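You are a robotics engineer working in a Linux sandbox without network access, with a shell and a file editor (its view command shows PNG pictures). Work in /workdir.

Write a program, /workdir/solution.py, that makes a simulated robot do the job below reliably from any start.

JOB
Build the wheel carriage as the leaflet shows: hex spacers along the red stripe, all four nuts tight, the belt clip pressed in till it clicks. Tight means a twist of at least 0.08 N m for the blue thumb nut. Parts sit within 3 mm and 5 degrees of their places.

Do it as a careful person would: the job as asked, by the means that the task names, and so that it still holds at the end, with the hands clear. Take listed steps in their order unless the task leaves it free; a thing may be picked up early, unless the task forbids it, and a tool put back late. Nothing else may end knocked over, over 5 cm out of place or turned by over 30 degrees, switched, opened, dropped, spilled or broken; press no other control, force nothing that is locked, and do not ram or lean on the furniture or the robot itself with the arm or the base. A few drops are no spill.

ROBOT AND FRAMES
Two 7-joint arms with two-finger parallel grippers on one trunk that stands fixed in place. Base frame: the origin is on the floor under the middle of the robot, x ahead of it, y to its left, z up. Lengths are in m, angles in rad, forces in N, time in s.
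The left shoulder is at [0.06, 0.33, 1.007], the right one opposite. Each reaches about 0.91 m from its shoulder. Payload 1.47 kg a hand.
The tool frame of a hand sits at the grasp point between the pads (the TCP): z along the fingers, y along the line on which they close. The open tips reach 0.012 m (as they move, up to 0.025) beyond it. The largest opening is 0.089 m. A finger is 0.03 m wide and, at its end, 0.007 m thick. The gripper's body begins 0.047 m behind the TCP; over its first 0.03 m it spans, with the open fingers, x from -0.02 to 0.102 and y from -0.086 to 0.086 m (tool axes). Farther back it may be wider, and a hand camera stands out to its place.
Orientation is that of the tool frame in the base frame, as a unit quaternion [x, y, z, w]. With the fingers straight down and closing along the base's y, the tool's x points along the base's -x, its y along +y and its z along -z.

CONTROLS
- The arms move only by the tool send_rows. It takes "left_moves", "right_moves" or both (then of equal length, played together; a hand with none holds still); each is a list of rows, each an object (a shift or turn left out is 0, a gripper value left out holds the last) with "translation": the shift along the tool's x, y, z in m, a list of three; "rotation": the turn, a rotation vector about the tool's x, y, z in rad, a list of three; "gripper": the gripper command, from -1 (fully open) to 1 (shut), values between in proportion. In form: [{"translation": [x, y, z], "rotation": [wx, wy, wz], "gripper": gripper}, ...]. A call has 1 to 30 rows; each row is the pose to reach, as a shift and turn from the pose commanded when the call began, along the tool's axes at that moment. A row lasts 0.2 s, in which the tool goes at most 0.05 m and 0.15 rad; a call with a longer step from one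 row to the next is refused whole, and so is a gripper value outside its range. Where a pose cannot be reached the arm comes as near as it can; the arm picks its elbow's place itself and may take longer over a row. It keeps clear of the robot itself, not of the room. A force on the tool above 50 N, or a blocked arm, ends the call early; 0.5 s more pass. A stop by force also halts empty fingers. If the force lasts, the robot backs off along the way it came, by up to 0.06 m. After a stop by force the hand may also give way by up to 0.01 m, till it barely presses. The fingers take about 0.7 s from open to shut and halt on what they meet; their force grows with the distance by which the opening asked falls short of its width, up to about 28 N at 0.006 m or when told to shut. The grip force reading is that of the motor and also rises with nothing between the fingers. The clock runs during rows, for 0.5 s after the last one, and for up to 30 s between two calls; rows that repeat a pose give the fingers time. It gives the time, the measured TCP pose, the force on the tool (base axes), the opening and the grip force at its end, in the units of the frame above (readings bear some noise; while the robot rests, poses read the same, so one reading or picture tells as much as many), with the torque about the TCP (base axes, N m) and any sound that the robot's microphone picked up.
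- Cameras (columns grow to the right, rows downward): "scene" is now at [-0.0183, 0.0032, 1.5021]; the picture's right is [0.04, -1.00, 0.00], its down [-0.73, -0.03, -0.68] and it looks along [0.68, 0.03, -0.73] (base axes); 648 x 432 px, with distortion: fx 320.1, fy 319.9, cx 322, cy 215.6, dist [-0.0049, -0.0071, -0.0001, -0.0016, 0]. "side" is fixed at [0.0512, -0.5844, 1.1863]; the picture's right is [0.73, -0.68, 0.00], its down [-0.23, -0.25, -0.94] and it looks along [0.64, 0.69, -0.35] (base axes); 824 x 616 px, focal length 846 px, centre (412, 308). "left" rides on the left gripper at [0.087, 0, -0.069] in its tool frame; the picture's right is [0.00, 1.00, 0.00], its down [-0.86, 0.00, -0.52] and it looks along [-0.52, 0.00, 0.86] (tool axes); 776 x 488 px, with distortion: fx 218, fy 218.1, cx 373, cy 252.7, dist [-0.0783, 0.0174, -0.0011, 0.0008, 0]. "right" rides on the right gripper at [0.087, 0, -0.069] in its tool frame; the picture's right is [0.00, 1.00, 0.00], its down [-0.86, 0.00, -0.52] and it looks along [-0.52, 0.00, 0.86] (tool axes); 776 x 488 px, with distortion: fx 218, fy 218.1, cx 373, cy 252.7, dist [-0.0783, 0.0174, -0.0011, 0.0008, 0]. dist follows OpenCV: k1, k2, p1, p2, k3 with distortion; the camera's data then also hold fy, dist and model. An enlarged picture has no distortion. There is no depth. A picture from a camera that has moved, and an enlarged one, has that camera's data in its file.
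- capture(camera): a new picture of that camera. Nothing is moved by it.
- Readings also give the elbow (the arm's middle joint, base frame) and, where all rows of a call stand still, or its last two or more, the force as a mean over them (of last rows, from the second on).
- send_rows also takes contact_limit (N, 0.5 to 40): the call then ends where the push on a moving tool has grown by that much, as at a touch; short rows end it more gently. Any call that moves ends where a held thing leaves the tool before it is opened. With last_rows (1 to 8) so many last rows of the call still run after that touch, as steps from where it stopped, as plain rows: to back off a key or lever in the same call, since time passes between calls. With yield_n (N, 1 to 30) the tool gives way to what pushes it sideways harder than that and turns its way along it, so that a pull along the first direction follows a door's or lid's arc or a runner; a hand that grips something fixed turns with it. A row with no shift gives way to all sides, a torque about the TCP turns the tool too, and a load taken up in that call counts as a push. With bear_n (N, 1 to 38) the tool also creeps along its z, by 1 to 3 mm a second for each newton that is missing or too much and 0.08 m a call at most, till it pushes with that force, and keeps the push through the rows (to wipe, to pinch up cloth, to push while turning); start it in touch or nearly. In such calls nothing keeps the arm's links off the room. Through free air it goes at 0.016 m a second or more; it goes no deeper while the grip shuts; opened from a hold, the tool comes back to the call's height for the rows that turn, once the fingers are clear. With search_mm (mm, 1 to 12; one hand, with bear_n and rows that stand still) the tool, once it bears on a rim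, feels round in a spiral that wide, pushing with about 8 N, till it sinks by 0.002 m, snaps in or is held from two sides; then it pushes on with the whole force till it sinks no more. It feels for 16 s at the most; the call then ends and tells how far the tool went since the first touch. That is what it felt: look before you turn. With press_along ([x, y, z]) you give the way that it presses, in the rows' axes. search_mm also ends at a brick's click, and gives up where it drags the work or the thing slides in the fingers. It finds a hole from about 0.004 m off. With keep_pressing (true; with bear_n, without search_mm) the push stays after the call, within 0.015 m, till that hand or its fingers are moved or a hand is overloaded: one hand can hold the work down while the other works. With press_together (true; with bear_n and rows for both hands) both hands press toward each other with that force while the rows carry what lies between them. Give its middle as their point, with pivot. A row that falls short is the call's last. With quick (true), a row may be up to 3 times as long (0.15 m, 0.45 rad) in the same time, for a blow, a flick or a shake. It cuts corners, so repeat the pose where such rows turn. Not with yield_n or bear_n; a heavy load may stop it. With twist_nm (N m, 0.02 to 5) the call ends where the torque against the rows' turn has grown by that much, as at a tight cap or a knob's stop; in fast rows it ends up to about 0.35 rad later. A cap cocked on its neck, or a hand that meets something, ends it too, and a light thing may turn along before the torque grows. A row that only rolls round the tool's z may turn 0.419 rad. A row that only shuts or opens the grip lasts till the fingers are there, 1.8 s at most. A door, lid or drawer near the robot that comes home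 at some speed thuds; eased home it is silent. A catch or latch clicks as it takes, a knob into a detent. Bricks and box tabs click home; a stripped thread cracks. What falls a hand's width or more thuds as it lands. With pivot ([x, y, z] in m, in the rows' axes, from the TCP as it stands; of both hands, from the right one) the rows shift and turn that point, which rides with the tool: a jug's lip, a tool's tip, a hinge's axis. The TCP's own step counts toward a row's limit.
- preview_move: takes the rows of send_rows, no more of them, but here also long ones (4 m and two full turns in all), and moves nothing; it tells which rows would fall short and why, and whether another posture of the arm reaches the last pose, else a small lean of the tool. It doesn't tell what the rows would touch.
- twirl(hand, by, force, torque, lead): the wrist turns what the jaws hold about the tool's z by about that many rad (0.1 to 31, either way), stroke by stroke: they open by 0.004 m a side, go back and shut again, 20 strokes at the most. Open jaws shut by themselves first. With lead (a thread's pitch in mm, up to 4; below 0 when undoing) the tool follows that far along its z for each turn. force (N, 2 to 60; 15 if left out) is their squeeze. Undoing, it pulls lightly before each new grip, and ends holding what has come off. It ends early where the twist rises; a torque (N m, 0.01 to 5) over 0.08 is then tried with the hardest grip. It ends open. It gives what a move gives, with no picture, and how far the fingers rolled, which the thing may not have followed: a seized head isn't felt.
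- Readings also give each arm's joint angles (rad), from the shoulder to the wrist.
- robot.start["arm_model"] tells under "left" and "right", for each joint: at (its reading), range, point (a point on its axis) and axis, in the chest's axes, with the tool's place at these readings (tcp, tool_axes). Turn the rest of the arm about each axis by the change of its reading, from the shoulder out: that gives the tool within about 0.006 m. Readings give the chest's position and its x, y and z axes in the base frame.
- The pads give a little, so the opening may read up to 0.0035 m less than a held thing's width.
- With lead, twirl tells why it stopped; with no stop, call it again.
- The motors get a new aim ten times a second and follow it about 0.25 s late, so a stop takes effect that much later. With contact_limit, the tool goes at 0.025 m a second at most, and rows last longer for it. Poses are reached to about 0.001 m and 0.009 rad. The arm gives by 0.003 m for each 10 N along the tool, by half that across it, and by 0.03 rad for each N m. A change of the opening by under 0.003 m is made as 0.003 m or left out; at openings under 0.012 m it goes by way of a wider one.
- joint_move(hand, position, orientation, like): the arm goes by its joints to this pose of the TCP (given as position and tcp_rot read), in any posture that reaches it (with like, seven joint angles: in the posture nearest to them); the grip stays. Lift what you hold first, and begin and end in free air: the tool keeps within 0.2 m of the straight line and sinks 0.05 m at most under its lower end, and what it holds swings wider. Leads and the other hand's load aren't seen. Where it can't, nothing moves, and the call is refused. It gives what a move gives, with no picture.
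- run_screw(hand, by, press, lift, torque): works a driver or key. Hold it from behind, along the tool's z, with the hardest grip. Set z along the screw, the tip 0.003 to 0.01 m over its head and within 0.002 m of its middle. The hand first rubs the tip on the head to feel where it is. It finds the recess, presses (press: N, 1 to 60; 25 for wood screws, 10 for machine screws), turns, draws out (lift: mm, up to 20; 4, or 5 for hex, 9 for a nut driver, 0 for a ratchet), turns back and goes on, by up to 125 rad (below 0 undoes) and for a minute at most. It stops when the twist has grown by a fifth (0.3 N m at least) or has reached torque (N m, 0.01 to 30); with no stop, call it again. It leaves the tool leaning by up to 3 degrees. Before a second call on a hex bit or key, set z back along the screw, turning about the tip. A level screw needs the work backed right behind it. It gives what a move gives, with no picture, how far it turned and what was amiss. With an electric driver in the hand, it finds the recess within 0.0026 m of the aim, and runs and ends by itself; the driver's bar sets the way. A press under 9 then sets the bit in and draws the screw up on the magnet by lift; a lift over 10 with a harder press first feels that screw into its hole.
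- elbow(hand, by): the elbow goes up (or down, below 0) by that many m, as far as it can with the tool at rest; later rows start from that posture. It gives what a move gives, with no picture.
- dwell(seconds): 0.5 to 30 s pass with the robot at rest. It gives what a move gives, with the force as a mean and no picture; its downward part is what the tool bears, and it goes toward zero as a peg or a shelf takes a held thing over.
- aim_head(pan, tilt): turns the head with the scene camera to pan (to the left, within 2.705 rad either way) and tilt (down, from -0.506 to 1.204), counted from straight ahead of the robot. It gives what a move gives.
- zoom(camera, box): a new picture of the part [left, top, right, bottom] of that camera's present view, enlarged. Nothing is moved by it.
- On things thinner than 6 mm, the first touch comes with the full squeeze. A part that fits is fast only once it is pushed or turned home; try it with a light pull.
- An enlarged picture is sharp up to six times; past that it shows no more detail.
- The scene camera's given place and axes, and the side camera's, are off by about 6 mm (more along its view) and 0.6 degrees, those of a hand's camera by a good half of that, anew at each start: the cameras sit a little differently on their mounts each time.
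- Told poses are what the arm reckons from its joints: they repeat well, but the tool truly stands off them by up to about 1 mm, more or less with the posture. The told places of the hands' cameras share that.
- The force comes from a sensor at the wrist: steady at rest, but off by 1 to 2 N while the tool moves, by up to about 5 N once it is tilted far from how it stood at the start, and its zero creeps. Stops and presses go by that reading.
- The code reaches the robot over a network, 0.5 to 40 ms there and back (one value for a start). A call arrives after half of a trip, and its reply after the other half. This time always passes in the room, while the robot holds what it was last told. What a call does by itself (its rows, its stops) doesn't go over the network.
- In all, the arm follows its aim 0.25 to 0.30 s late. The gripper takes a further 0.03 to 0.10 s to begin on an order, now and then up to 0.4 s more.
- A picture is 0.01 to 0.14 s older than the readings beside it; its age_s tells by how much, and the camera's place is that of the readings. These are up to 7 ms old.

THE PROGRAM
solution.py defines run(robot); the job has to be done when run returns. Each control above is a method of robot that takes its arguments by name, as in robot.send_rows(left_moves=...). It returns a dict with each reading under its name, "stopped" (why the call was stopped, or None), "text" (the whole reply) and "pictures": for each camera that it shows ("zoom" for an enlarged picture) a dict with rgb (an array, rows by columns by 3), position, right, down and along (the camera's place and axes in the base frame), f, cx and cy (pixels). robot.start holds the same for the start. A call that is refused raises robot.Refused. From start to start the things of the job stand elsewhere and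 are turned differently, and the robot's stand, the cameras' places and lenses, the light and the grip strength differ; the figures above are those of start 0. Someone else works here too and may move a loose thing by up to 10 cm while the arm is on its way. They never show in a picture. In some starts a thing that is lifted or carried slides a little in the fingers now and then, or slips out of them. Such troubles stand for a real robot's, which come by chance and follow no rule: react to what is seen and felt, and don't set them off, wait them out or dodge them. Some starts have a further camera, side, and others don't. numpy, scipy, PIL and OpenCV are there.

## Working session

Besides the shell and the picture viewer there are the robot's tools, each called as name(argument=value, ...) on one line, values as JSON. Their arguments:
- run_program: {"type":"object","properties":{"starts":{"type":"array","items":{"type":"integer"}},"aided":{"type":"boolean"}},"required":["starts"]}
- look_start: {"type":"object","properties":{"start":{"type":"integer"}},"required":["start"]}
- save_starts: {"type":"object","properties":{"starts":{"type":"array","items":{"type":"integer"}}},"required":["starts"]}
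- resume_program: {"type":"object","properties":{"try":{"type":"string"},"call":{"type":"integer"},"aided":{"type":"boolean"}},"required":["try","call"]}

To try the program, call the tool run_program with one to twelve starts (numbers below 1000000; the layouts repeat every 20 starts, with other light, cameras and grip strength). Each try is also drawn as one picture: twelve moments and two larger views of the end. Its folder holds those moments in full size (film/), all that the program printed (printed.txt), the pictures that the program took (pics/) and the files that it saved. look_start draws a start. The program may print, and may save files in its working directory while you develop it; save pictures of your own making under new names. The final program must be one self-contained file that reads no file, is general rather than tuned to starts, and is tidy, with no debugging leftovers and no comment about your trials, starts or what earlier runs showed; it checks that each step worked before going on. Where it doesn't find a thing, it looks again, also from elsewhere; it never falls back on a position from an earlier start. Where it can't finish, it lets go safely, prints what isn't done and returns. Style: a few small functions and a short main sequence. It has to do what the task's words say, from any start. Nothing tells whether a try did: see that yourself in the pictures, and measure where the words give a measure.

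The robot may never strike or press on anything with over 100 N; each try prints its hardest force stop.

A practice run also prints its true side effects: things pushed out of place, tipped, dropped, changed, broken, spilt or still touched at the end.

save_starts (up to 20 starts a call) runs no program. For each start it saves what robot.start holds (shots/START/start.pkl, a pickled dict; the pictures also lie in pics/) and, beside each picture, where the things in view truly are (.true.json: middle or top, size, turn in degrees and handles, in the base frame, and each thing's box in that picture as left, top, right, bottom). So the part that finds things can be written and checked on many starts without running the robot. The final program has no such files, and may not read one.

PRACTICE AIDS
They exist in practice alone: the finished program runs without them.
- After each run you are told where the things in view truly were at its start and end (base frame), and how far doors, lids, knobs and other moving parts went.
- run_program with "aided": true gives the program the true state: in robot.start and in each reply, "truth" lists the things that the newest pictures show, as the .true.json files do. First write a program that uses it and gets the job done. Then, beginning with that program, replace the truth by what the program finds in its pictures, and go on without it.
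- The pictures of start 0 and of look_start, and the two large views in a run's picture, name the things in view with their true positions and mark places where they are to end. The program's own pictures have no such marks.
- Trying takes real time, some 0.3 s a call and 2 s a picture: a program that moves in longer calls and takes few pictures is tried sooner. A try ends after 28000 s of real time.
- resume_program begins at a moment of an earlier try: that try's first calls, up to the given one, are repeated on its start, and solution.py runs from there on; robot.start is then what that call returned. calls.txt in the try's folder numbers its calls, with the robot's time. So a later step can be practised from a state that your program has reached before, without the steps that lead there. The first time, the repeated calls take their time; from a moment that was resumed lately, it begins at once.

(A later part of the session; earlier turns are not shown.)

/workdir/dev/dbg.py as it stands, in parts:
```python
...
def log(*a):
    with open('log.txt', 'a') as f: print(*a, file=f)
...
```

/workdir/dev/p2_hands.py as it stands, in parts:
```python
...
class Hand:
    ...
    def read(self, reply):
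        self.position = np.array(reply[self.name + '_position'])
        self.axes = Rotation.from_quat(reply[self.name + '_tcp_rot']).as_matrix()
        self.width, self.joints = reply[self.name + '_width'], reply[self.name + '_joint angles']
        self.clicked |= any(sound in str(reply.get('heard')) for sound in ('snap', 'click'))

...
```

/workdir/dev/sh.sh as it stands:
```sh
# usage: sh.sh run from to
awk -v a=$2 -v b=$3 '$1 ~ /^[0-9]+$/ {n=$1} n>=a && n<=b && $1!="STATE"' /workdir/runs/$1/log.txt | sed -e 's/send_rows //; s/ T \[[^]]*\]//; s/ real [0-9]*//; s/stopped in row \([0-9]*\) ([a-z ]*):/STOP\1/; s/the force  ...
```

```bash
cd /workdir; n=$(grep -A3 "^== 15" runs/021_start14/log.txt | grep -o "^[0-9]* " | head -1); sh dev/sh.sh 021_start14 $((n+6)) $((n+50)) 150 | sed 's/ el .* t / t /'; grep -n "^== \|SETBACK\|NOTE match" runs/021_start14/log.txt | tail -42 | cut -c1-120
```

```text
327 zoom right 
328 right 4  p [706.0 -90.5 847.2] e [14.6 0.1 -0.1] F [0.1 0.4 -0.2] w 26.5 0.1 t 547.3  
329 right 23 {'cl': 3} p [705.2 -91.6 773.4] e [14.6 -0.4 0.4] F [0.0 0.4 -0.4] w 26.5 0.0 t 552.5  
330 right 1  p [705.2 -91.6 773.4] e [14.6 -0.4 0.4] F [-0.2 0.6 -0.4] w 15.2 27.8 t 553.5  
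331 zoom right 
    fit nut [705.87 -91.64 747.22 0.0] share 0.68
332 right 11  p [705.8 -91.4 847.2] e [14.6 -0.4 0.4] F [-0.2 0.3 -0.4] w 15.2 28.5 t 556.4  
333 right 18  p [652.5 34.1 850.0] e [-1.7 -0.3 0.1] F [-0.1 0.5 -0.3] w 15.2 27.7 t 560.5  
334 zoom right 
    fit nut [653.28 33.83 824.05 -1.76] share 0.62
  NOTE drift nut [0.02 0.03 0.0 0.0]
335 zoom right 
    fit plate [630.43 2.9 787.23 -2.16] share 0.63
336 right 5  p [651.6 34.1 831.7] e [-2.2 -0.3 0.1] F [0.1 0.4 -0.3] w 15.2 27.8 t 562.5  
  NOTE aim nut [0.43 -0.45 -0.04 -0.01]
337 right 8 {'cl': 4} p [651.5 35.5 825.4] e [-2.2 -0.6 0.2] F [0.1 0.5 -0.2] w 15.2 28.5 t 564.4 STOP7 F
  NOTE end nut [0.43 1.0 3.67 -0.01]
338 right 11  p [651.8 35.4 825.3] e [148.4 0.5 -0.6] F [-0.8 0.1 3.4] w 15.2 27.8 t 567.3  
339 right 11  p [652.2 35.6 826.6] e [-1.9 -0.7 0.2] F [0.0 0.2 -0.3] w 22.0 0.0 t 570.7  
340 right 1  p [652.0 35.7 825.4] e [-2.4 -0.7 0.1] F [-0.2 0.4 -0.2] w 29.3 0.1 t 571.6  
341 right 6  p [651.8 35.7 847.5] e [-2.4 -0.7 0.1] F [-0.2 0.5 -0.2] w 29.3 0.1 t 573.4  
342 zoom right 
    fit nut [649.35 31.19 795.73 -2.16] share 0.00
  NOTE seated nut None
  NOTE SETBACK put_on the nut is not in its place
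343 capture right 
344 capture scene 
345 left 1  p [582.0 251.5 969.3] e [5.8 0.3 0.4] F [0.0 0.6 -0.2] w 88.7 0.1 t 574.3  
346 right 1  p [651.8 35.7 847.5] e [-2.4 -0.7 0.1] F [-0.2 0.6 -0.3] w 36.0 0.1 t 575.3  
347 right 5  p [630.2 2.9 846.8] e [-1.9 0.0 0.0] F [-0.1 0.3 -0.1] w 88.7 0.1 t 576.8  
348 zoom right 
    fit plate [633.5 6.62 788.06 0.57] share 0.47
349 zoom right 
    fit nut [653.43 39.94 796.56 0.57] share 0.00
  NOTE seated nut None
350 right 5  p [678.4 6.1 851.7] e [0.2 0.0 0.0] F [-0.3 0.3 0.2] w 88.7 0.1 t 578.8  
351 zoom right 
    fit nut [649.74 27.4 792.06 0.57] share 0.27
    fit nut [632.08 5.32 792.06 0.57] share 0.28
    fit nut [649.62 -12.13 792.06 0.57] share 0.26
    fit nut [608.72 36.76 792.06 0.57] share 0.14
    fit nut [609.84 -25.39 792.06 0.57] share 0.20
    fit nut [649.96 -28.67 792.06 0.57] share 0.19
    fit round [653.58 -28.3 792.06 90.0] share 0.22
    fit hex [649.63 -28.15 792.06 60.54] share 0.19
    fit wheel [651.08 -28.84 792.06 90.0] share 0.18
    fit clip [649.12 -6629444.1 792.06 106.76] share 0.00
    fit round [612.7 -29.07 792.06 90.0] share 0.17
    fit hex [613.0 -29.27 792.06 91.19] share 0.17
    fit wheel [610.79 -26.81 792.06 90.0] share 0.11
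    fit clip [612.31 -27.87 792.06 0.79] share 0.26
    fit round [624.69 39.52 792.06 7.5] share 0.00
    fit hex [620.6 39.12 792.06 0.51] share 0.18
    fit wheel [625.39 37.86 792.06 7.5] share 0.00
    fit clip [616.64 35.3 792.06 90.68] share 0.50
    fit round [652.73 39.39 792.06 180.0] share 0.24
    fit hex [652.88 39.17 792.06 180.47] share 0.23
    fit wheel [650.23 40.2 792.06 180.0] share 0.16
    fit clip [863.99 35.4 792.06 91.45] share 0.00
    fit round [652.87 29.52 792.06 180.0] share 0.31
    fit hex [653.22 27.39 792.06 159.95] share 0.27
    fit wheel [650.26 27.47 792.06 180.0] share 0.31
    fit clip [645.68 30.28 792.06 180.72] share 0.59
    fit round [637.77 34.35 792.06 180.0] share 0.00
    fit hex [628.23 38.87 792.06 180.0] share 0.00
    fit wheel [637.32 36.57 792.06 180.0] share 0.00
    fit clip [630.84 35.48 792.06 90.71] share 0.33
352 right 9  p [623.1 37.9 847.0] e [27.0 -0.1 -0.1] F [-0.1 0.5 -0.3] w 26.0 0.0 t 582.3  
353 zoom right 
    fit nut [630.16 34.69 792.06 7.5] share 0.00
354 right 8  p [603.3 -62.2 846.6] e [27.0 -0.1 -0.1] F [-0.2 0.4 0.0] w 26.0 0.0 t 584.5  
355 zoom right 
    fit nut [616.49 26.62 792.06 7.5] share 0.00
  NOTE match ('nut upside down' np.float32(0.59)) [609.5 29.62 792.06 15.0]
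356 zoom right 
357 right 24  p [608.8 29.9 847.0] e [-74.7 0.2 -0.1] F [0.1 0.6 -0.1] w 26.0 0.1 t 590.4  
358 right 11 {'cl': 3} p [610.3 29.1 819.1] e [-74.7 0.1 0.3] F [-0.1 0.7 -0.1] w 26.0 0.1 t 593.2  
359 right 1  p [610.3 29.2 819.3] e [-74.7 0.1 0.3] F [-0.1 1.1 0.3] w 4.5 26.5 t 594.4  
  NOTE SETBACK put_on the grip missed the nut upside down
360 capture right 
361 capture scene 
362 left 1  p [581.9 251.5 969.3] e [5.8 0.3 0.4] F [0.1 0.2 -0.3] w 88.7 0.1 t 595.2  
363 right 1  p [610.2 29.1 818.3] e [-75.2 0.0 0.3] F [0.0 0.6 0.0] w 12.0 0.0 t 596.2  
364 right 7  p [610.4 29.3 847.7] e [-75.2 0.0 0.3] F [0.1 0.6 0.0] w 12.0 0.0 t 598.1  
365 right 19  p [633.1 6.4 847.2] e [0.9 -0.1 -0.1] F [0.1 0.8 -0.2] w 88.5 0.2 t 602.5  
366 zoom right 
    fit plate [629.42 5.1 787.75 8.83] share 0.48
367 zoom right 
    fit nut [645.46 42.89 796.25 8.83] share 0.00
  NOTE seated nut None
368 right 5  p [674.6 5.1 850.4] e [-0.1 -0.1 0.0] F [-0.2 0.7 0.1] w 88.5 0.2 t 604.3  
369 zoom right 
    fit nut [641.3 30.34 791.75 8.83] share 0.22
    fit nut [628.64 6.11 791.75 8.83] share 0.24
    fit nut [633.47 25.31 791.75 8.83] share 0.14
    fit nut [598.06 33.42 791.75 8.83] share 0.20
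    fit nut [647.33 -8.09 791.75 8.83] share 0.14
    fit nut [649.72 -25.71 791.75 8.83] share 0.15
    fit round [614.79 39.33 791.75 180.0] share 0.00
    fit hex [614.82 38.89 791.75 188.43] share 0.00
    fit wheel [624.49 35.95 791.75 180.0] share 0.00
    fit clip [621.39 36.33 791.75 98.58] share 0.36
    fit round [649.92 -23.95 791.75 97.5] share 0.19
    fit hex [648.47 -24.23 791.75 68.55] share 0.19
    fit wheel [649.58 -25.23 791.75 97.5] share 0.10
    fit clip [5941.82 -40201.15 791.75 156.92] share 0.00
    fit round [612.76 -30.2 791.75 97.5] share 0.14
    fit hex [612.68 -28.87 791.75 96.09] share 0.15
    fit wheel [610.35 -28.26 791.75 97.5] share 0.11
    fit clip [5290.39 -35581.96 791.75 65.27] share 0.00
    fit round [646.78 36.0 791.75 180.0] share 0.17
    fit hex [641.7 43.19 791.75 188.62] share 0.24
    fit wheel [640.11 44.21 791.75 180.0] share 0.12
    fit clip [636.52 45.77 791.75 180.0] share 0.00
    fit round [582.17 -43.15 791.75 180.0] share 0.00
    fit hex [581.76 -42.15 791.75 146.45] share 0.15
    fit wheel [583.32 -41.44 791.75 180.0] share 0.00
    fit clip [584.81 558.23 791.75 179.95] share 0.00
    fit round [582.37 -22.88 791.75 0.0] share 0.00
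    fit hex [582.65 -22.94 791.75 -20.0] share 0.00
    fit wheel [583.69 -23.97 791.75 0.0] share 0.10
    fit clip [583.95 -14.61 791.75 -0.37] share 0.34
370 right 9  p [619.7 38.6 847.6] e [27.9 0.2 -0.1] F [-0.1 0.8 -0.1] w 25.5 0.0 t 607.9  
371 zoom right 
    fit nut [620.55 36.3 791.75 180.0] share 0.00
181:== 5 put_on ('round',)
212:== 6 put_on ('wheel',)
244:== 7 put_on ('wheel',)
275:== 8 put_on ('wheel',)
306:== 9 put_on ('wheel',)
337:== 10 put_on ('hex',)
371:== 11 put_on ('hex',)
405:== 12 put_on ('round',)
436:== 13 put_on ('round',)
468:== 14 put_plate_on 
497:== 15 put_on ('nut',)
531:  NOTE SETBACK put_on the nut is not in its place
580:  NOTE match ('nut upside down', np.float32(0.59)) [609.5, 29.62, 792.06, 15.0]
585:  NOTE SETBACK put_on the grip missed the nut upside down
635:  NOTE match ('nut upside down', np.float32(0.6)) [632.42, 31.1, 791.75, 0.0]
651:  NOTE match ('nut on its side', np.float32(0.92)) [662.0, -222.0, 747.22, 97.5]
668:  NOTE match ('nut on its side', np.float32(0.95)) [648.5, -221.0, 747.22, 0.0]
717:== 16 put_on ('nut',)
750:  NOTE SETBACK put_on the nut is not in its place
799:  NOTE match ('nut upside down', np.float32(0.58)) [605.3, 31.07, 792.07, 0.0]
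804:  NOTE SETBACK put_on the grip missed the nut upside down
854:  NOTE match ('nut upside down', np.float32(0.61)) [604.79, 23.97, 791.95, 15.0]
859:  NOTE SETBACK put_on the grip missed the nut upside down
909:  NOTE match ('nut upside down', np.float32(0.6)) [601.77, 22.65, 792.15, 7.5]
914:  NOTE SETBACK put_on the grip missed the nut upside down
964:  NOTE match ('nut on its side', np.float32(0.6)) [647.01, -36.36, 792.12, 90.0]
968:  NOTE SETBACK put_on the fingers met something beside the nut on its side
1018:  NOTE match ('nut on its side', np.float32(0.6)) [646.86, -35.68, 792.1, 90.0]
1022:  NOTE SETBACK put_on the fingers met something beside the nut on its side
1150:  NOTE SETBACK put_on the nut would not go on
1204:  NOTE match ('nut on its side', np.float32(0.72)) [663.25, -33.79, 788.1, 97.5]
1221:  NOTE match ('nut on its side', np.float32(0.76)) [651.5, -167.5, 747.22, 180.0]
1239:  NOTE match ('nut on its side', np.float32(0.76)) [651.5, -167.0, 747.22, 180.0]
1257:  NOTE match ('nut on its side', np.float32(0.76)) [651.5, -168.0, 747.22, 187.5]
1275:  NOTE match ('nut on its side', np.float32(0.76)) [651.5, -167.0, 747.22, 187.5]
1293:  NOTE match ('nut on its side', np.float32(0.76)) [652.0, -168.0, 747.22, 180.0]
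1311:  NOTE match ('nut on its side', np.float32(0.76)) [651.5, -168.5, 747.22, 180.0]
1329:  NOTE match ('nut on its side', np.float32(0.75)) [651.0, -168.5, 747.22, 180.0]
1347:  NOTE match ('nut on its side', np.float32(0.76)) [651.5, -167.5, 747.22, 195.0]
1365:  NOTE match ('nut on its side', np.float32(0.76)) [652.0, -168.0, 747.22, 180.0]
1383:  NOTE match ('nut on its side', np.float32(0.76)) [651.5, -168.0, 747.22, 180.0]
1384:  NOTE SETBACK put_on the nut would not stand
```

```bash
cd /workdir; sed -n '1204,1242p' runs/021_start14/log.txt | grep -v "fit " | sed -e 's/send_rows //; s/ T \[[^]]*\]//; s/ el .* t / t /; s/, / /g' | cut -c1-140; sed -n '652,716p' runs/021_start14/log.txt | grep -v "zoom" | sed -e 's/send_rows //; s/ T \[[^]]*\]//; s/ el .* t / t /; s/, / /g' | cut -c1-140 | head -48; z=$(sed -n '1204,1242p' runs/021_start14/log.txt | grep " zoom " | awk '{print $1}' | sed -n '2,3p'); python3 dev/lm.py 021_start14 3 0.62 335 342 348 351 $z
```

```text
  NOTE match ('nut on its side' np.float32(0.72)) [663.25 -33.79 788.1 97.5]
617 zoom right 
618 right 24  p [663.6 -33.5 847.2] e [-82.6 -0.2 -0.2] F [0.1 0.9 0.0] w 25.5 0.1 t 989.6 real 1764  
619 right 12 {'contact_limit': 3} p [663.5 -34.2 814.4] e [-82.6 -0.2 -0.2] F [0.1 0.8 0.0] w 25.5 0.0 t 992.6 real 1766  
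620 right 1  p [663.4 -34.3 814.4] e [-82.6 -0.0 0.2] F [0.3 0.7 0.1] w 14.7 27.7 t 993.5 real 1770  
621 right 7  p [663.4 -34.5 847.0] e [-82.6 -0.0 0.3] F [0.1 0.9 -0.3] w 14.7 28.6 t 995.5 real 1773  
622 right 21  p [650.3 -167.1 849.1] e [-170.4 -0.2 0.1] F [0.2 0.8 -0.2] w 14.7 28.6 t 1000.3 real 1779  
623 right 24 {'contact_limit': 3} p [650.4 -168.2 785.7] e [-170.4 -0.2 0.1] F [0.6 0.9 0.5] w 14.7 28.3 t 1004.4 real 1788 stopped in row 1
624 right 1  p [650.1 -167.3 785.5] e [-170.4 -0.2 0.1] F [0.3 0.8 0.1] w 22.0 0.0 t 1005.4 real 1791  
625 right 10  p [650.2 -167.3 847.4] e [-170.4 -0.2 0.1] F [0.3 0.5 -0.2] w 22.0 0.0 t 1008.0 real 1793  
626 right 21  p [650.3 -167.2 847.4] e [-80.5 -0.3 0.4] F [0.3 0.8 -0.1] w 26.0 0.2 t 1012.7 real 1796  
627 right 21  p [650.6 -167.8 847.0] e [9.9 0.0 0.0] F [0.2 0.7 -0.2] w 26.0 0.0 t 1017.5 real 1800  
628 zoom right 
629 right 8  p [629.7 -267.6 846.7] e [9.9 0.0 0.0] F [0.0 0.8 0.0] w 26.0 0.1 t 1019.7 real 1802  
630 zoom right 
  NOTE match ('nut on its side' np.float32(0.76)) [651.5 -167.5 747.22 180.0]
631 zoom right 
632 right 8  p [652.0 -167.8 847.2] e [-0.1 0.3 0.1] F [0.2 0.8 -0.2] w 26.0 0.0 t 1022.5 real 1805  
633 right 23 {'contact_limit': 3} p [651.2 -167.5 773.7] e [-0.1 -0.1 0.2] F [0.1 0.7 0.1] w 26.0 0.1 t 1027.7 real 1809  
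634 right 1  p [651.3 -167.8 773.6] e [-0.1 -0.2 -0.3] F [0.0 1.0 0.1] w 15.5 28.3 t 1028.7 real 1810  
635 right 11  p [652.1 -168.3 847.0] e [-0.1 -0.2 -0.3] F [0.3 0.9 -0.2] w 15.5 28.2 t 1031.5 real 1814  
636 right 20  p [651.3 -167.5 847.9] e [-84.9 0.0 -0.2] F [0.2 0.6 -0.2] w 15.5 28.1 t 1036.0 real 1822  
637 right 21  p [650.0 -167.2 848.5] e [-170.4 -0.1 -0.5] F [0.1 0.9 -0.2] w 15.5 27.9 t 1040.8 real 1830  
638 right 24 {'contact_limit': 3} p [650.8 -166.9 773.4] e [-170.9 -0.2 -0.5] F [0.0 0.9 0.5] w 15.5 27.9 t 1045.8 real 1845 stopped in row 
639 right 1  p [650.8 -166.9 773.4] e [-170.9 -0.2 -0.4] F [0.3 0.7 0.3] w 22.5 0.1 t 1046.8 real 1855  
640 right 11  p [650.8 -166.8 847.2] e [-170.9 -0.2 -0.5] F [0.1 0.6 -0.1] w 22.5 0.1 t 1049.5 real 1861  
641 right 22  p [650.8 -167.1 847.1] e [-80.6 -0.4 0.0] F [0.3 0.9 0.0] w 26.5 0.0 t 1054.5 real 1865  
642 right 22  p [650.2 -167.6 846.8] e [9.6 0.4 -0.1] F [0.0 0.6 0.0] w 26.5 0.1 t 1059.5 real 1868  
643 zoom right 
644 right 8  p [630.5 -268.3 847.0] e [9.6 0.4 -0.1] F [-0.1 0.5 0.1] w 26.5 0.1 t 1061.7 real 1871  
645 zoom right 
  NOTE match ('nut on its side' np.float32(0.76)) [651.5 -167.0 747.22 180.0]
646 zoom right 
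647 right 8  p [651.0 -167.2 847.7] e [0.2 -0.3 0.1] F [0.3 0.7 -0.3] w 26.5 0.0 t 1064.5 real 1874  
648 right 23 {'contact_limit': 3} p [651.9 -166.6 773.5] e [0.2 0.2 0.0] F [0.1 0.8 0.1] w 26.5 0.0 t 1069.7 real 1878  
388 right 21  p [662.0 -222.5 846.2] e [-82.3 -0.3 -0.0] F [0.0 0.6 -0.3] w 26.5 0.1 t 642.7 real 956  
389 right 23 {'contact_limit': 3} p [661.4 -221.4 774.3] e [-82.1 0.2 -0.2] F [0.1 0.7 0.0] w 26.5 0.0 t 647.9 real 959  
390 right 1  p [661.4 -221.4 774.3] e [-82.1 0.2 -0.2] F [0.2 0.8 0.0] w 14.7 27.7 t 649.1 real 961  
391 right 11  p [661.5 -221.7 846.8] e [-82.1 0.2 -0.2] F [0.0 0.5 -0.4] w 14.7 28.2 t 651.9 real 965  
392 right 22  p [649.4 -220.8 849.3] e [-175.0 0.2 -0.2] F [0.0 0.6 -0.4] w 14.7 27.6 t 656.8 real 971  
393 right 24 {'contact_limit': 3} p [648.9 -221.1 774.3] e [-175.0 0.2 -0.2] F [0.3 0.7 0.0] w 14.7 28.1 t 661.9 real 981 stopped in row 22 
394 right 1  p [648.9 -221.1 774.2] e [-175.0 0.2 -0.2] F [0.1 0.5 -0.2] w 22.0 0.1 t 662.8 real 985  
395 right 11  p [648.8 -220.6 847.3] e [-175.0 0.2 -0.2] F [0.1 0.3 -0.3] w 22.0 0.0 t 665.6 real 987  
396 right 21  p [648.6 -220.8 847.4] e [-85.4 -0.3 0.2] F [0.2 0.5 -0.1] w 26.0 0.1 t 670.4 real 990  
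397 right 21  p [648.5 -221.9 846.7] e [4.6 0.1 0.2] F [0.0 0.5 -0.2] w 26.0 0.1 t 675.1 real 993  
    fit nut [649.11 -221.26 747.22 4.71] share 0.30
399 right 8  p [628.3 -321.8 847.2] e [4.5 0.1 0.2] F [0.1 0.9 -0.1] w 26.0 0.2 t 677.4 real 995  
    fit nut [649.76 -220.83 747.22 4.71] share 0.19
  NOTE match ('nut on its side' np.float32(0.95)) [648.5 -221.0 747.22 0.0]
401 right 8  p [637.6 -220.7 846.8] e [0.4 -14.6 -0.0] F [0.1 0.6 -0.3] w 26.0 0.0 t 680.0 real 998  
402 right 23 {'contact_limit': 3} p [637.1 -221.5 775.9] e [-0.1 -14.9 0.1] F [-0.1 0.9 0.1] w 26.0 0.2 t 685.0 real 1005 stopped in row 22 
403 right 1  p [637.0 -221.5 776.1] e [-0.1 -14.9 0.1] F [-0.5 0.9 0.0] w 14.7 28.0 t 685.9 real 1012  
404 right 11  p [637.0 -222.1 847.5] e [-0.1 -14.9 0.1] F [0.0 1.1 -0.4] w 14.7 28.1 t 688.7 real 1016  
405 right 23  p [634.1 -220.7 844.8] e [-89.8 22.6 -0.0] F [-0.2 1.0 -1.0] w 14.7 28.0 t 693.9 real 1023  
406 right 23  p [631.3 -221.2 842.4] e [179.9 60.3 0.1] F [-0.4 2.2 -0.9] w 14.7 28.1 t 699.0 real 1030  
407 right 23 {'contact_limit': 3} p [631.8 -220.4 773.4] e [179.8 60.5 0.2] F [-0.4 2.3 -0.1] w 14.7 28.0 t 703.7 real 1040 stopped in row 2
408 right 1  p [630.9 -220.5 773.4] e [-180.0 60.1 0.3] F [-0.5 2.6 -0.4] w 22.0 0.1 t 704.7 real 1050  
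409 right 11  p [630.8 -219.8 847.1] e [179.8 60.1 0.2] F [-0.5 2.2 -0.7] w 22.0 0.2 t 707.4 real 1055  
410 right 23  p [640.2 -220.8 847.0] e [-87.8 30.3 0.3] F [-0.4 1.5 -0.9] w 26.0 0.2 t 712.6 real 1058  
411 right 23  p [648.0 -221.6 847.4] e [4.8 0.2 0.0] F [-0.1 0.7 -0.4] w 26.0 0.1 t 717.8 real 1061  
    fit nut [647.24 -221.51 747.22 -0.0] share 0.69
414 right 9  p [646.9 -220.9 847.4] e [-25.2 -0.2 -0.1] F [-0.2 0.6 -0.2] w 26.0 0.1 t 720.2 real 1064  
415 right 23 {'contact_limit': 3} p [647.3 -221.3 773.1] e [-25.2 -0.2 0.0] F [0.2 0.9 0.5] w 26.0 0.3 t 725.5 real 1073  
416 right 1  p [647.2 -221.3 773.1] e [-25.2 -0.2 0.0] F [-0.1 0.8 0.2] w 16.0 28.0 t 726.7 real 1084  
    fit nut [647.13 -221.98 747.22 -0.0] share 0.65
418 right 11  p [647.6 -221.8 847.7] e [-25.1 -0.0 -0.2] F [-0.1 0.8 -0.4] w 16.0 27.7 t 729.5 real 1092  
419 right 17  p [646.3 -90.7 849.9] e [-8.6 -0.2 0.0] F [-0.2 0.8 -0.6] w 16.0 27.8 t 733.5 real 1097  
420 right 17  p [643.7 40.6 851.8] e [9.2 -0.1 0.1] F [-0.2 0.6 -0.3] w 16.0 27.6 t 737.4 real 1101  
    fit nut [643.31 39.99 825.84 8.97] share 0.73
  NOTE drift nut [-0.0 -0.03 0.0 0.0]
    fit plate [630.85 7.0 786.58 7.28] share 0.53
423 right 6  p [647.6 41.4 830.4] e [7.7 -0.1 0.2] F [-0.1 0.9 -0.2] w 16.0 27.9 t 739.5 real 1104  
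  NOTE aim nut [0.72 -0.27 -0.43 0.33]
424 right 8 {'contact_limit': 4} p [647.4 42.5 825.3] e [7.1 -0.4 0.2] F [0.0 0.9 0.0] w 16.0 27.9 t 741.3 real 1113 stopped in row 6 (right
  NOTE end nut [0.61 0.84 4.46 -0.24]
425 right 6  p [647.0 40.6 850.3] e [7.2 0.3 0.3] F [-0.2 0.8 -0.4] w 16.0 28.2 t 743.0 real 1118  
    fit nut [646.71 40.11 824.81 7.06] share 0.70
  NOTE drift nut [0.08 0.0 0.0 0.0]
    fit plate [630.98 7.01 786.46 7.27] share 0.62
428 right 6  p [647.7 41.5 830.5] e [7.7 0.3 0.1] F [-0.1 0.9 -0.3] w 16.0 27.6 t 745.0 real 1122  
  NOTE aim nut [-0.43 -0.37 -0.21 0.34]
429 right 8 {'contact_limit': 4} p [648.6 41.5 823.3] e [7.6 0.1 0.0] F [0.4 0.2 -0.6] w 16.0 28.0 t 746.8 real 1134 stopped in row 6 (right
  NOTE end nut [0.58 -0.41 2.59 0.23]
```

View /workdir/dev/m.png

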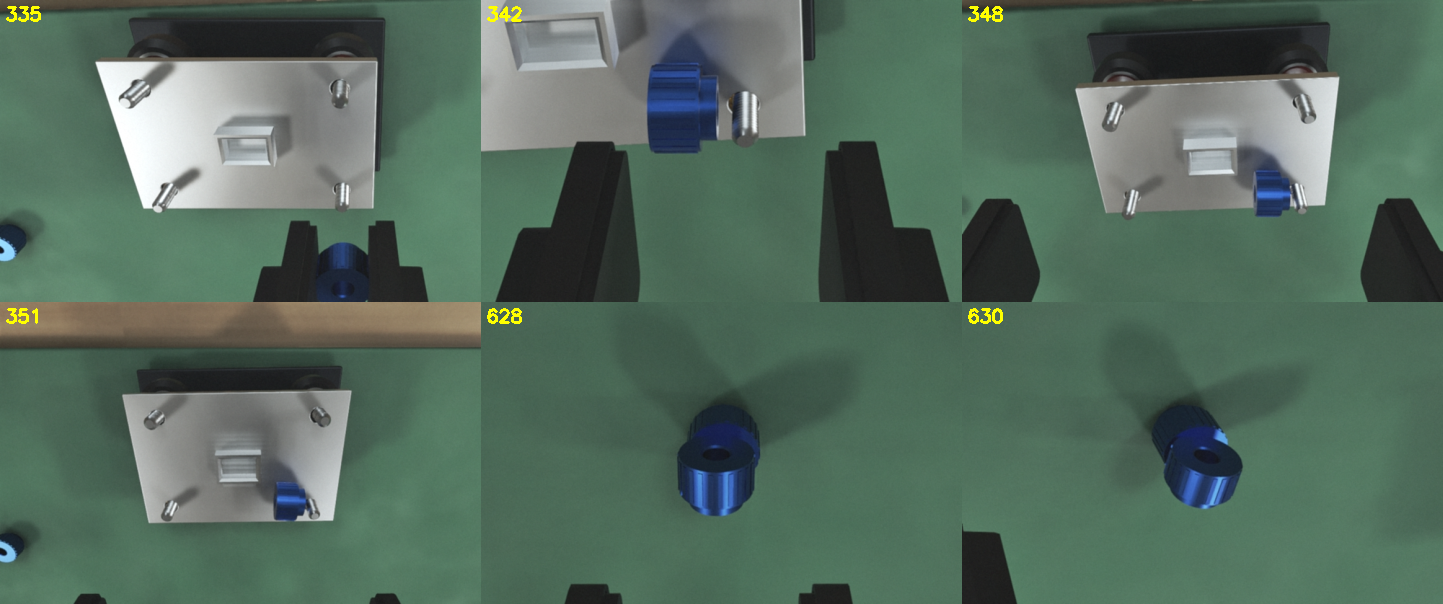

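```bash
cd /workdir; for s in 13 14 15 16; do echo "--- $s"; awk '/^== 14/{p=1} /^== 15/{p=0} p' runs/021_start$s/log.txt | grep -v "STATE\|zoom\|capture" | sed -e 's/send_rows //; s/ T \[[^]]*\]//; s/ el .* t / t /; s/, / /g; s/ real [0-9]*//; s/stopped in row \([0-9]*\) ([a-z ]*):/STOP\1/; s/the force on the tool changed.*/F/; s/contact_limit/cl/' | cut -c1-135 | awk 'NR>=6 && (NR<24 || ENVIRON["X"])' ; done
```

```text
--- 13
    fit plate [792.01 165.97 756.92 0.87] share 1.00
333 left 4  p [794.8 165.4 848.3] e [1.1 -9.8 0.1] F [0.2 0.0 -0.1] w 28.8 0.0 t 540.4  
334 left 19 {'cl': 3} p [793.7 166.1 787.8] e [0.7 -9.1 0.1] F [0.5 0.4 0.0] w 28.8 0.0 t 544.9  
335 left 1  p [793.7 165.9 788.1] e [0.7 -9.1 -0.1] F [0.2 -0.1 0.6] w 18.5 28.2 t 546.1  
    fit plate [792.07 166.27 756.64 0.81] share 0.85
337 left 10  p [793.7 166.6 847.6] e [0.7 -8.7 -0.1] F [0.3 0.3 -0.8] w 18.5 27.8 t 549.7  
338 left 29  p [634.5 -14.0 854.4] e [0.7 -9.1 0.1] F [0.4 0.2 -0.7] w 18.5 28.0 t 556.1  
    fit plate [633.05 -13.17 822.8 0.73] share 0.83
  NOTE drift plate [-0.09 0.03 0.07 -0.06]
    fit posts [633.26 -13.2 747.94 1.68] share 0.42
341 left 6  p [634.5 -14.2 835.2] e [1.7 -9.1 -0.0] F [0.5 0.2 -0.6] w 18.5 27.8 t 559.1  
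  NOTE aim plate [-0.22 -0.59 -0.02 0.06]
342 left 11 {'cl': 4} p [634.6 -13.8 816.3] e [1.8 -9.2 -0.0] F [0.3 0.3 -0.3] w 18.5 28.4 t 561.9  
  NOTE end plate [-0.05 -0.2 -0.43 0.18]
343 left 1  p [634.6 -13.9 816.2] e [1.8 -9.2 -0.0] F [0.2 0.1 0.0] w 26.0 0.0 t 563.4  
344 left 7  p [634.7 -13.7 848.6] e [1.8 -9.2 -0.0] F [0.3 0.1 -0.2] w 26.0 0.0 t 565.4  
    fit plate [633.05 -13.14 784.65 1.8] share 0.73
  NOTE seated plate [-0.21 0.06 -0.29 0.12]
--- 14
309 left 19 {'cl': 3} p [808.8 179.0 789.6] e [-0.1 -11.4 -0.2] F [-0.1 0.2 -0.2] w 29.5 0.1 t 515.8  
310 left 1  p [808.8 179.1 789.7] e [-0.1 -11.4 -0.2] F [0.1 0.7 -0.1] w 18.5 28.3 t 517.0  
    fit plate [805.89 179.89 757.57 -0.1] share 0.85
312 left 10  p [808.3 179.0 849.1] e [-0.1 -11.4 -0.2] F [-0.2 0.2 -0.9] w 18.5 27.4 t 520.8  
313 left 30  p [637.4 1.2 854.2] e [-1.4 -11.5 -0.2] F [0.0 0.4 -0.8] w 18.5 27.9 t 527.4  
    fit plate [634.07 2.21 822.72 -1.49] share 0.81
  NOTE drift plate [-0.11 0.04 0.08 -0.07]
    fit posts [632.7 2.46 749.17 -1.89] share 0.47
316 left 5  p [635.2 2.0 836.8] e [-1.9 -11.5 -0.3] F [0.1 0.4 -0.5] w 18.5 28.1 t 530.4  
  NOTE aim plate [-0.54 0.37 0.22 -0.14]
317 left 11 {'cl': 4} p [636.0 1.2 817.5] e [-1.9 -11.5 -0.3] F [-0.3 0.4 -0.5] w 18.5 27.8 t 533.1  
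  NOTE end plate [0.26 -0.43 -0.58 -0.14]
318 left 1  p [636.0 1.2 817.5] e [-1.9 -11.5 -0.3] F [-0.2 0.5 -0.3] w 26.0 0.1 t 534.1  
319 left 7  p [636.0 1.1 849.2] e [-1.9 -11.5 -0.3] F [-0.1 0.4 -0.6] w 26.0 0.0 t 536.1  
    fit plate [633.09 1.84 785.28 -1.98] share 0.74
  NOTE seated plate [0.39 -0.62 -0.89 -0.08]
--- 15
424 left 19 {'cl': 3} p [804.0 174.3 789.2] e [0.8 -11.2 -0.1] F [-0.9 -0.7 -0.7] w 28.3 0.1 t 665.9  
425 left 1  p [804.0 174.3 789.1] e [0.8 -11.2 -0.1] F [-1.2 -0.8 -0.8] w 18.5 27.8 t 666.8  
    fit plate [801.55 174.48 757.08 0.8] share 0.86
427 left 10  p [804.2 173.9 848.8] e [0.8 -11.2 -0.1] F [-0.8 -1.3 -1.2] w 18.5 28.4 t 670.2  
428 left 28  p [657.1 -5.8 855.0] e [-2.2 -11.3 -0.0] F [-0.4 -0.9 -1.1] w 18.5 28.2 t 676.3  
    fit plate [654.39 -5.45 822.83 -2.26] share 0.85
  NOTE drift plate [-0.08 0.04 0.06 -0.03]
    fit posts [654.06 -6.2 748.25 -2.14] share 0.44
431 left 6  p [656.9 -6.6 835.9] e [-2.2 -11.3 -0.0] F [-0.5 -0.9 -1.2] w 18.5 27.7 t 679.0  
  NOTE aim plate [0.19 -0.13 0.04 -0.16]
432 left 11 {'cl': 4} p [656.6 -7.0 819.6] e [-1.7 -11.2 0.1] F [-0.1 -0.7 -0.5] w 18.5 27.8 t 681.3 STOP9 F
  NOTE end plate [-0.11 -0.51 2.24 0.31]
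433 left 1  p [656.6 -6.9 819.5] e [-1.7 -11.2 0.1] F [-0.5 -0.6 -0.8] w 26.0 0.1 t 682.3  
434 left 7  p [656.5 -6.8 848.2] e [-1.7 -11.2 0.1] F [-0.6 -0.8 -1.0] w 26.0 0.1 t 684.2  
    fit plate [652.38 -6.8 786.41 -0.33] share 0.32
  NOTE seated plate None
  NOTE SETBACK put_plate_on the plate is not in its place
438 left 1  p [656.5 -6.7 848.0] e [-1.7 -11.2 0.1] F [-0.5 -0.8 -1.0] w 32.8 0.1 t 685.9  
--- 16
300 left 19 {'cl': 3} p [794.2 167.1 788.4] e [-1.4 -9.1 0.3] F [-0.3 -0.4 -0.3] w 28.8 0.0 t 507.8  
301 left 1  p [794.2 167.0 788.5] e [-1.4 -9.1 0.3] F [-0.8 -0.5 -0.1] w 18.5 27.9 t 508.8  
302 left 10  p [794.5 166.9 847.9] e [-1.4 -9.1 0.3] F [-0.6 -0.7 -0.7] w 18.5 27.5 t 511.3  
303 left 16  p [680.8 177.9 855.6] e [-1.4 -9.1 0.3] F [-0.5 -0.3 -0.7] w 18.5 27.1 t 515.1  
304 left 24 {'cl': 3} p [680.3 177.9 779.4] e [-1.4 -9.1 0.3] F [-0.1 -0.6 0.0] w 18.5 28.2 t 520.1 STOP22 F
305 left 1  p [680.2 178.0 779.3] e [-1.4 -9.1 0.3] F [-0.6 -0.7 -0.1] w 26.0 0.2 t 521.1  
306 left 11  p [680.6 177.4 849.0] e [-1.4 -9.1 0.3] F [-0.4 -0.6 -0.3] w 26.0 0.0 t 523.8  
307 left 5  p [678.4 177.6 848.1] e [-1.3 -0.2 -0.1] F [-0.7 -0.1 0.1] w 28.8 0.0 t 525.4  
    fit plate [687.99 177.76 749.86 -1.35] share 0.47
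310 left 4  p [687.7 178.5 847.9] e [-1.3 -0.1 -0.1] F [-0.5 -0.5 0.3] w 28.8 0.0 t 527.5  
311 left 22 {'cl': 3} p [688.1 177.5 779.6] e [-1.3 0.5 -0.1] F [-0.4 -0.5 0.4] w 28.8 0.0 t 532.6  
312 left 1  p [688.1 177.1 779.8] e [-1.3 0.3 0.3] F [-0.9 -0.9 0.8] w 18.5 27.9 t 533.5  
313 left 11  p [688.4 177.4 847.7] e [-1.3 0.3 0.5] F [-0.4 -0.4 -0.5] w 18.5 28.0 t 536.3  
314 left 5  p [678.9 177.2 853.2] e [-8.1 0.3 -0.0] F [-0.5 -0.3 -0.6] w 18.5 28.1 t 537.9  
315 left 24 {'cl': 3} p [678.8 176.5 780.1] e [-8.1 0.3 0.6] F [-0.8 -0.3 0.2] w 18.5 27.4 t 542.8 STOP21 F
316 left 1  p [678.8 176.5 780.1] e [-8.1 0.3 0.6] F [-0.6 -0.3 0.3] w 26.0 0.0 t 543.7  
317 left 11  p [678.8 177.5 848.0] e [-8.1 0.3 0.6] F [-0.6 -0.4 -0.1] w 26.0 0.1 t 546.5  
318 left 4  p [678.8 177.6 848.0] e [-8.1 0.2 -0.0] F [-0.6 -0.2 0.0] w 28.8 0.1 t 547.9  
```

```bash
cd /workdir; cat > dev/step.sh <<'E'
# usage: step.sh run step   (log of one step, compact)
awk -v s=$2 '$1=="=="{p=($2==s)} p' /workdir/runs/$1/log.txt | grep -v "STATE\|capture" | sed -e 's/send_rows //; s/ T \[[^]]*\]//; s/ el .* t / t /; s/, / /g; s/ real [0-9]*//; s/stopped in row \([0-9]*\) ([a-z ]*):/STOP\1/; s/the force on the tool changed.*/F/; s/the torque grew.*/T/; s/contact_limit/cl/' | cut -c1-${3:-135}
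E
sh dev/step.sh 021_start16 14 | grep "fit\|NOTE" | uniq | sed -n '1,70p' | awk '/NOTE/ || $NF>0.3'; sh dev/step.sh 021_start15 14 | sed -n '36,400p' | grep -B3 "NOTE" | head -50; python3 dev/lm.py 021_start15 3 0.62 429 430 435 $(sh dev/step.sh 021_start15 14 | grep " zoom " | awk '{print $1}' | sed -n '9,11p')
```

```text
    fit plate [687.99 177.76 749.86 -1.35] share 0.47
    fit plate [683.33 175.75 748.38 -8.18] share 1.00
    fit plate [683.24 175.43 748.48 -8.17] share 0.80
  NOTE SETBACK put_plate_on the plate slid in the fingers
    fit posts [630.43 -7.42 748.47 0.4] share 0.69
  NOTE seated plate None
    fit plate [679.06 177.17 748.49 -8.24] share 1.00
    fit plate [678.98 176.92 748.45 -8.21] share 0.79
  NOTE SETBACK put_plate_on the plate slid in the fingers
    fit posts [630.43 -7.24 748.57 0.4] share 0.67
  NOTE seated plate None
    fit plate [749.9 197.82 748.32 -4.94] share 1.00
    fit plate [749.98 198.21 748.59 -4.93] share 0.78
  NOTE SETBACK put_plate_on the plate slid in the fingers
    fit posts [630.42 -7.17 748.57 0.42] share 0.66
  NOTE seated plate None
    fit plate [656.85 190.49 748.31 -7.75] share 1.00
    fit plate [657.12 191.22 748.52 -7.72] share 0.80
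    fit plate [630.19 -6.62 822.41 0.17] share 0.70
  NOTE drift plate [-0.07 0.07 0.08 -0.17]
    fit posts [630.54 -7.2 748.58 0.44] share 0.39
  NOTE aim plate [-0.48 -0.02 -0.31 -0.25]
  NOTE end plate [-0.54 -0.59 2.09 0.32]
    fit plate [630.04 -8.34 785.1 2.13] share 0.33
  NOTE seated plate None
  NOTE SETBACK put_plate_on the plate is not in its place
    fit posts [630.46 -7.36 748.38 0.39] share 0.57
    fit plate [629.76 -7.76 785.92 0.82] share 0.51
  NOTE seated plate [-0.7 -0.4 0.54 0.43]
    fit plate [654.54 -7.37 784.55 -0.29] share 0.33
  NOTE seated plate None
443 left 5  p [693.8 -5.6 848.4] e [-0.1 0.3 -0.1] F [0.4 -0.9 -0.4] w 88.8 0.0 t 690.2  {'left hand out of reach approached as far as 
  NOTE SETBACK put_plate_on the arm did not get to its place
--
    fit posts [653.91 -5.9 748.18 -2.05] share 0.66
450 zoom left 
    fit plate [654.66 -7.15 784.32 -0.3] share 0.31
  NOTE seated plate None
--
468 right 4  p [726.6 -308.4 848.2] e [-90.4 0.1 0.1] F [0.5 0.1 -0.7] w 28.3 0.1 t 726.6  
469 right 19 {'cl': 3} p [726.7 -308.4 792.1] e [-90.4 0.1 0.1] F [0.3 0.2 -0.3] w 28.3 0.1 t 731.0  
470 right 1  p [726.7 -308.4 792.1] e [-90.4 0.1 0.1] F [0.4 0.1 -0.2] w 0.0 23.0 t 732.2  
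  NOTE SETBACK put_plate_on the grip missed the plate askew
--
    fit posts [653.1 -7.59 748.81 -2.27] share 0.67
478 zoom right 
    fit plate [652.06 -8.22 786.64 -1.77] share 0.42
  NOTE seated plate None
--
492 left 13  p [806.7 307.0 847.9] e [3.9 -8.2 -0.4] F [-0.2 -1.2 -0.4] w 28.8 0.1 t 768.7  
493 zoom left 
    fit plate [808.26 308.86 746.65 -89.78] share 0.24
  NOTE SETBACK put_plate_on a part is out of reach
--
    fit posts [653.83 -6.03 748.14 -2.03] share 0.69
500 zoom left 
    fit plate [654.48 -7.2 784.42 -0.29] share 0.33
  NOTE seated plate None
--
512 right 4  p [727.2 -308.7 848.4] e [-89.7 -0.1 0.1] F [0.2 0.2 -0.7] w 29.6 0.1 t 797.3  
513 right 19 {'cl': 3} p [726.2 -308.5 791.2] e [-89.7 -0.1 0.1] F [-0.2 0.1 -1.0] w 29.6 0.2 t 801.7  
514 right 1  p [726.2 -308.5 791.2] e [-89.2 -0.1 0.1] F [-0.1 0.0 -1.1] w 0.0 22.8 t 802.8  
  NOTE SETBACK put_plate_on the grip missed the plate askew
--
    fit posts [653.12 -7.49 748.74 -2.25] share 0.68
522 zoom right 
    fit plate [653.55 -8.44 785.64 -0.56] share 0.34
  NOTE seated plate None
--
528 right 4  p [646.6 -4.7 848.5] e [-0.8 0.0 0.0] F [-0.2 -0.2 -0.6] w 29.6 0.1 t 819.0  
529 right 9 {'cl': 3} p [646.7 -4.2 828.3] e [-0.8 0.0 0.0] F [-0.2 -0.2 -0.4] w 29.6 0.1 t 821.4  
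530 right 1  p [646.7 -4.2 828.4] e [-1.3 0.0 0.0] F [-0.1 -0.3 -0.3] w 0.0 22.4 t 822.3  
  NOTE SETBACK put_plate_on the grip missed the plate askew
--
    fit posts [653.34 -7.65 748.76 -2.27] share 0.71
538 zoom right 
    fit plate [653.61 -8.46 786.02 -0.56] share 0.30
  NOTE seated plate None
--
```

View /workdir/dev/m.png

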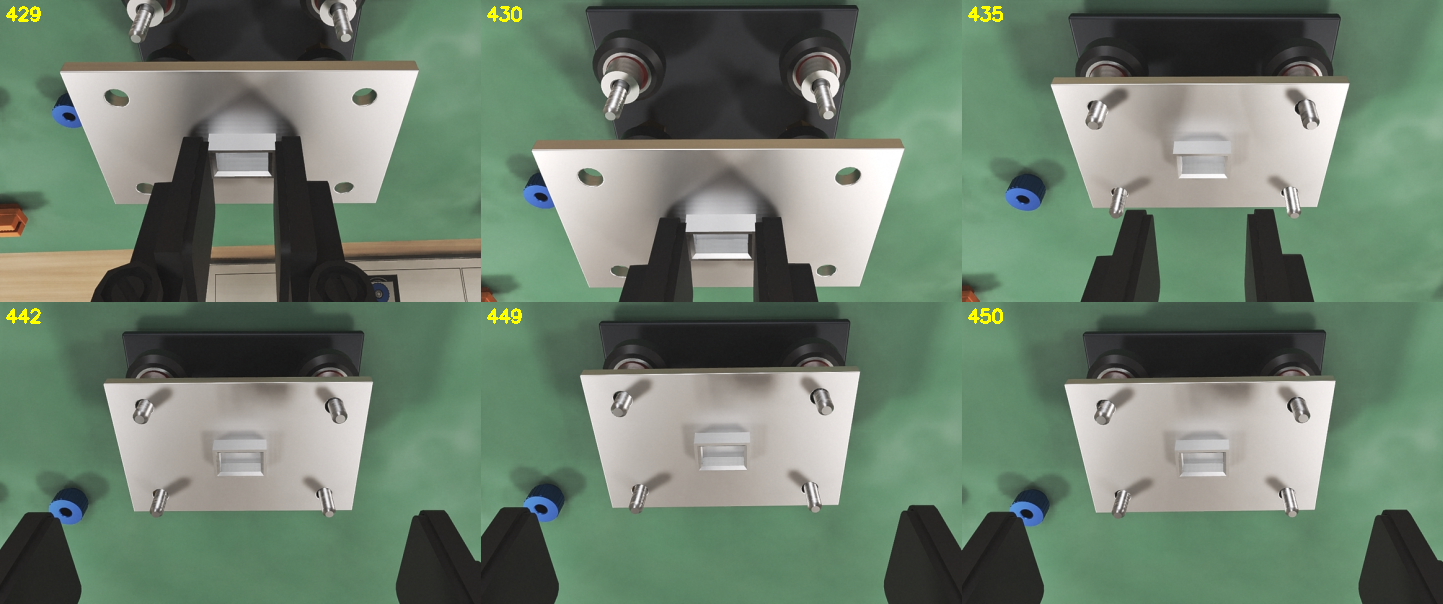

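```bash
cd /workdir; python3 - <<'E'
import glob,re,numpy as np
for f in sorted(glob.glob('runs/019*/log.txt')+glob.glob('runs/021*/log.txt')):
    L=open(f).read().split('\n'); S=eval([l for l in L if l.startswith('STATE')][-1][6:]); fl={'left':S[2][0][1]*1e3,'right':S[2][1][1]*1e3}
    z={'left':[],'right':[]}; ends=[]; h=None
    for l in L:
        w=l.split()
        if w[1:2]==['zoom']: h=w[2]
        if w[:2]==['fit','posts'] and float(w[-1])>0.35: z[h].append(eval(l[l.index('['):l.index(']')+1])[2]-fl[h])
        if w[:2]==['NOTE','end']: e=eval(l[l.index('['):]); ends.append('%s%.1f'%(w[2][0],e[2]))
    print(f[5:16],{k:(round(fl[k],1),round(np.mean(v),2),round(np.std(v),2)) for k,v in z.items()}); print('    ',' '.join(ends))
E
sh dev/step.sh 021_start15 10 | grep "NOTE\|posts\|fit hex" | head -42 | cut -c1-70 | paste - - ; ls runs/021_start15; ls runs/021_start15/film
```

```text
019_start3/ {'left': (747.6, np.float64(0.36), np.float64(0.17)), 'right': (747.5, np.float64(0.07), np.float64(0.14))}
     h-0.6 h-0.3 r-0.5 r-0.5 w0.3 w-0.1 w-0.2 w-0.2 h-0.0
019_start4/ {'left': (748.3, np.float64(-0.15), np.float64(0.21)), 'right': (747.7, np.float64(0.57), np.float64(0.38))}
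     h0.1 h-0.1 r42.9 r43.8 r0.3 r-0.5 w-0.1 w-0.7 w0.2 w0.4 h11.6 h23.2 h0.1 h11.3 h24.7 h0.0 r-0.0 r-0.1 p0.2
019_start5/ {'left': (747.6, np.float64(0.02), np.float64(0.22)), 'right': (748.4, np.float64(0.75), np.float64(0.06))}
     h31.5 h44.6 h-0.0 h-0.1 r0.1 r-0.3 w-0.5 w-0.3 w34.7 w-0.2 w0.5 h-0.3 h-0.3 r0.0
019_start6/ {'left': (748.7, np.float64(0.13), np.float64(0.22)), 'right': (747.7, np.float64(0.97), np.float64(0.35))}
     h0.0 h-0.1 r0.0 r-0.5 w0.1 w-0.1 w-0.8 w-0.6 h-0.2
021_start13 {'left': (748.1, np.float64(-0.13), np.float64(0.12)), 'right': (749.0, np.float64(0.45), np.float64(0.05))}
     h-0.3 h31.0 h-0.1 r0.3 r0.1 w0.1 w-0.4 w0.1 w-0.3 h11.5 h24.1 h10.4 h-0.1 h10.4 h22.9 h-0.3 r0.1 r22.1 r0.0 p-0.4 n0.8 n1.3 n1.1 n1.0
021_start14 {'left': (748.9, np.float64(0.2), np.float64(0.18)), 'right': (747.2, np.float64(0.49), np.float64(0.14))}
     h30.6 h42.6 h30.6 h-0.2 h-0.3 r-0.3 r0.4 w-0.2 w-0.6 w0.2 w0.2 h-0.4 h-0.2 r-0.1 r-0.1 p-0.6 n3.7 n4.5 n2.6 n3.6 n6.8 n7.3 n7.1 n6.7 n7.2 n6.3 n7.3
021_start15 {'left': (748.3, np.float64(-0.17), np.float64(0.14)), 'right': (748.6, np.float64(0.19), np.float64(0.15))}
     h-0.0 h-0.4 r42.8 r42.7 r0.1 r0.3 w-0.0 w-0.1 w-0.1 w0.1 h11.1 h23.6 h24.4 h11.2 h23.8 h24.4 h24.3 h11.3 h23.5 h0.3 h-0.3 r-0.1 r-0.1 p2.2
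021_start16 {'left': (748.2, np.float64(0.33), np.float64(0.13)), 'right': (747.3, np.float64(0.7), np.float64(0.17))}
     h-0.5 h-0.1 r-0.3 r-0.0 w-0.1 w0.3 w0.3 w-0.7 h-0.5 h10.7 h-0.4 r-0.8 r-0.3 p2.1 n0.7 n0.4 n0.5 n1.1
    fit hex [686.3 184.29 748.32 0.97] share 1.00	    fit hex [686.39 184.27 748.32 0.93] share 1.00
    fit hex [686.07 184.31 748.32 0.91] share 0.77	    fit hex [671.79 23.73 824.1 0.46] share 0.76
  NOTE drift hex [0.04 0.0 0.0 0.14]	    fit posts [652.91 -7.17 748.11 -0.03] share 0.74
  NOTE aim hex [-0.11 -0.37 -0.7 -0.28]	  NOTE end hex [0.39 -0.37 11.1 -0.28]
    fit hex [672.94 25.04 823.9 0.38] share 0.74	  NOTE drift hex [0.04 0.01 0.0 0.07]
    fit posts [652.99 -7.03 748.04 -0.17] share 0.75	  NOTE aim hex [0.07 -0.01 -0.13 -0.13]
  NOTE end hex [0.27 -0.31 23.57 -0.13]	    fit hex [672.89 25.26 823.76 -0.09] share 0.77
  NOTE drift hex [-0.02 0.0 0.0 0.1]	    fit posts [653.46 -6.85 748.07 -1.05] share 0.72
  NOTE aim hex [-0.64 -0.31 -0.15 0.28]	  NOTE end hex [0.16 -0.41 24.35 0.28]
    fit hex [673.91 24.93 823.15 -1.03] share 0.76	  NOTE drift hex [0.04 -0.01 0.0 0.17]
    fit posts [653.68 -6.74 747.96 -1.08] share 0.72	  NOTE aim hex [-0.46 -0.2 -0.54 -0.25]
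  NOTE end hex [0.19 -0.4 11.16 -0.25]	    fit hex [673.65 24.7 823.34 -0.59] share 0.74
  NOTE drift hex [0.04 0.01 0.0 0.09]	    fit posts [653.72 -6.56 748.14 -0.81] share 0.70
  NOTE aim hex [0.67 0.64 -0.33 0.05]	  NOTE end hex [0.97 0.54 23.77 0.05]
    fit hex [673.46 25.31 823.44 -0.45] share 0.76	  NOTE drift hex [0.01 -0.01 0.0 0.24]
    fit posts [654.17 -6.39 748.06 -1.45] share 0.66	  NOTE aim hex [-0.33 -0.02 0.05 0.11]
  NOTE end hex [0.47 -0.12 24.45 0.11]	    fit hex [674.62 25.43 822.87 -1.78] share 0.74
  NOTE drift hex [0.06 -0.01 0.0 0.1]	    fit posts [654.08 -6.3 747.98 -1.45] share 0.72
  NOTE aim hex [0.31 -0.41 0.33 -0.0]	  NOTE end hex [0.71 -0.51 24.33 -0.0]
  NOTE SETBACK put_on the hex would not go on	    fit posts [653.85 -6.17 748.27 -1.36] share 0.82
    fit hex [671.46 24.05 776.27 7.42] share 0.15	  NOTE seated hex None
calls.txt
film
film.png
log.txt
pics
printed.txt
solution.py
00_0s.png
01_41s.png
02_89s.png
03_132s.png
04_190s.png
05_302s.png
06_416s.png
07_582s.png
08_681s.png
09_727s.png
10_822s.png
11_900s.png
```

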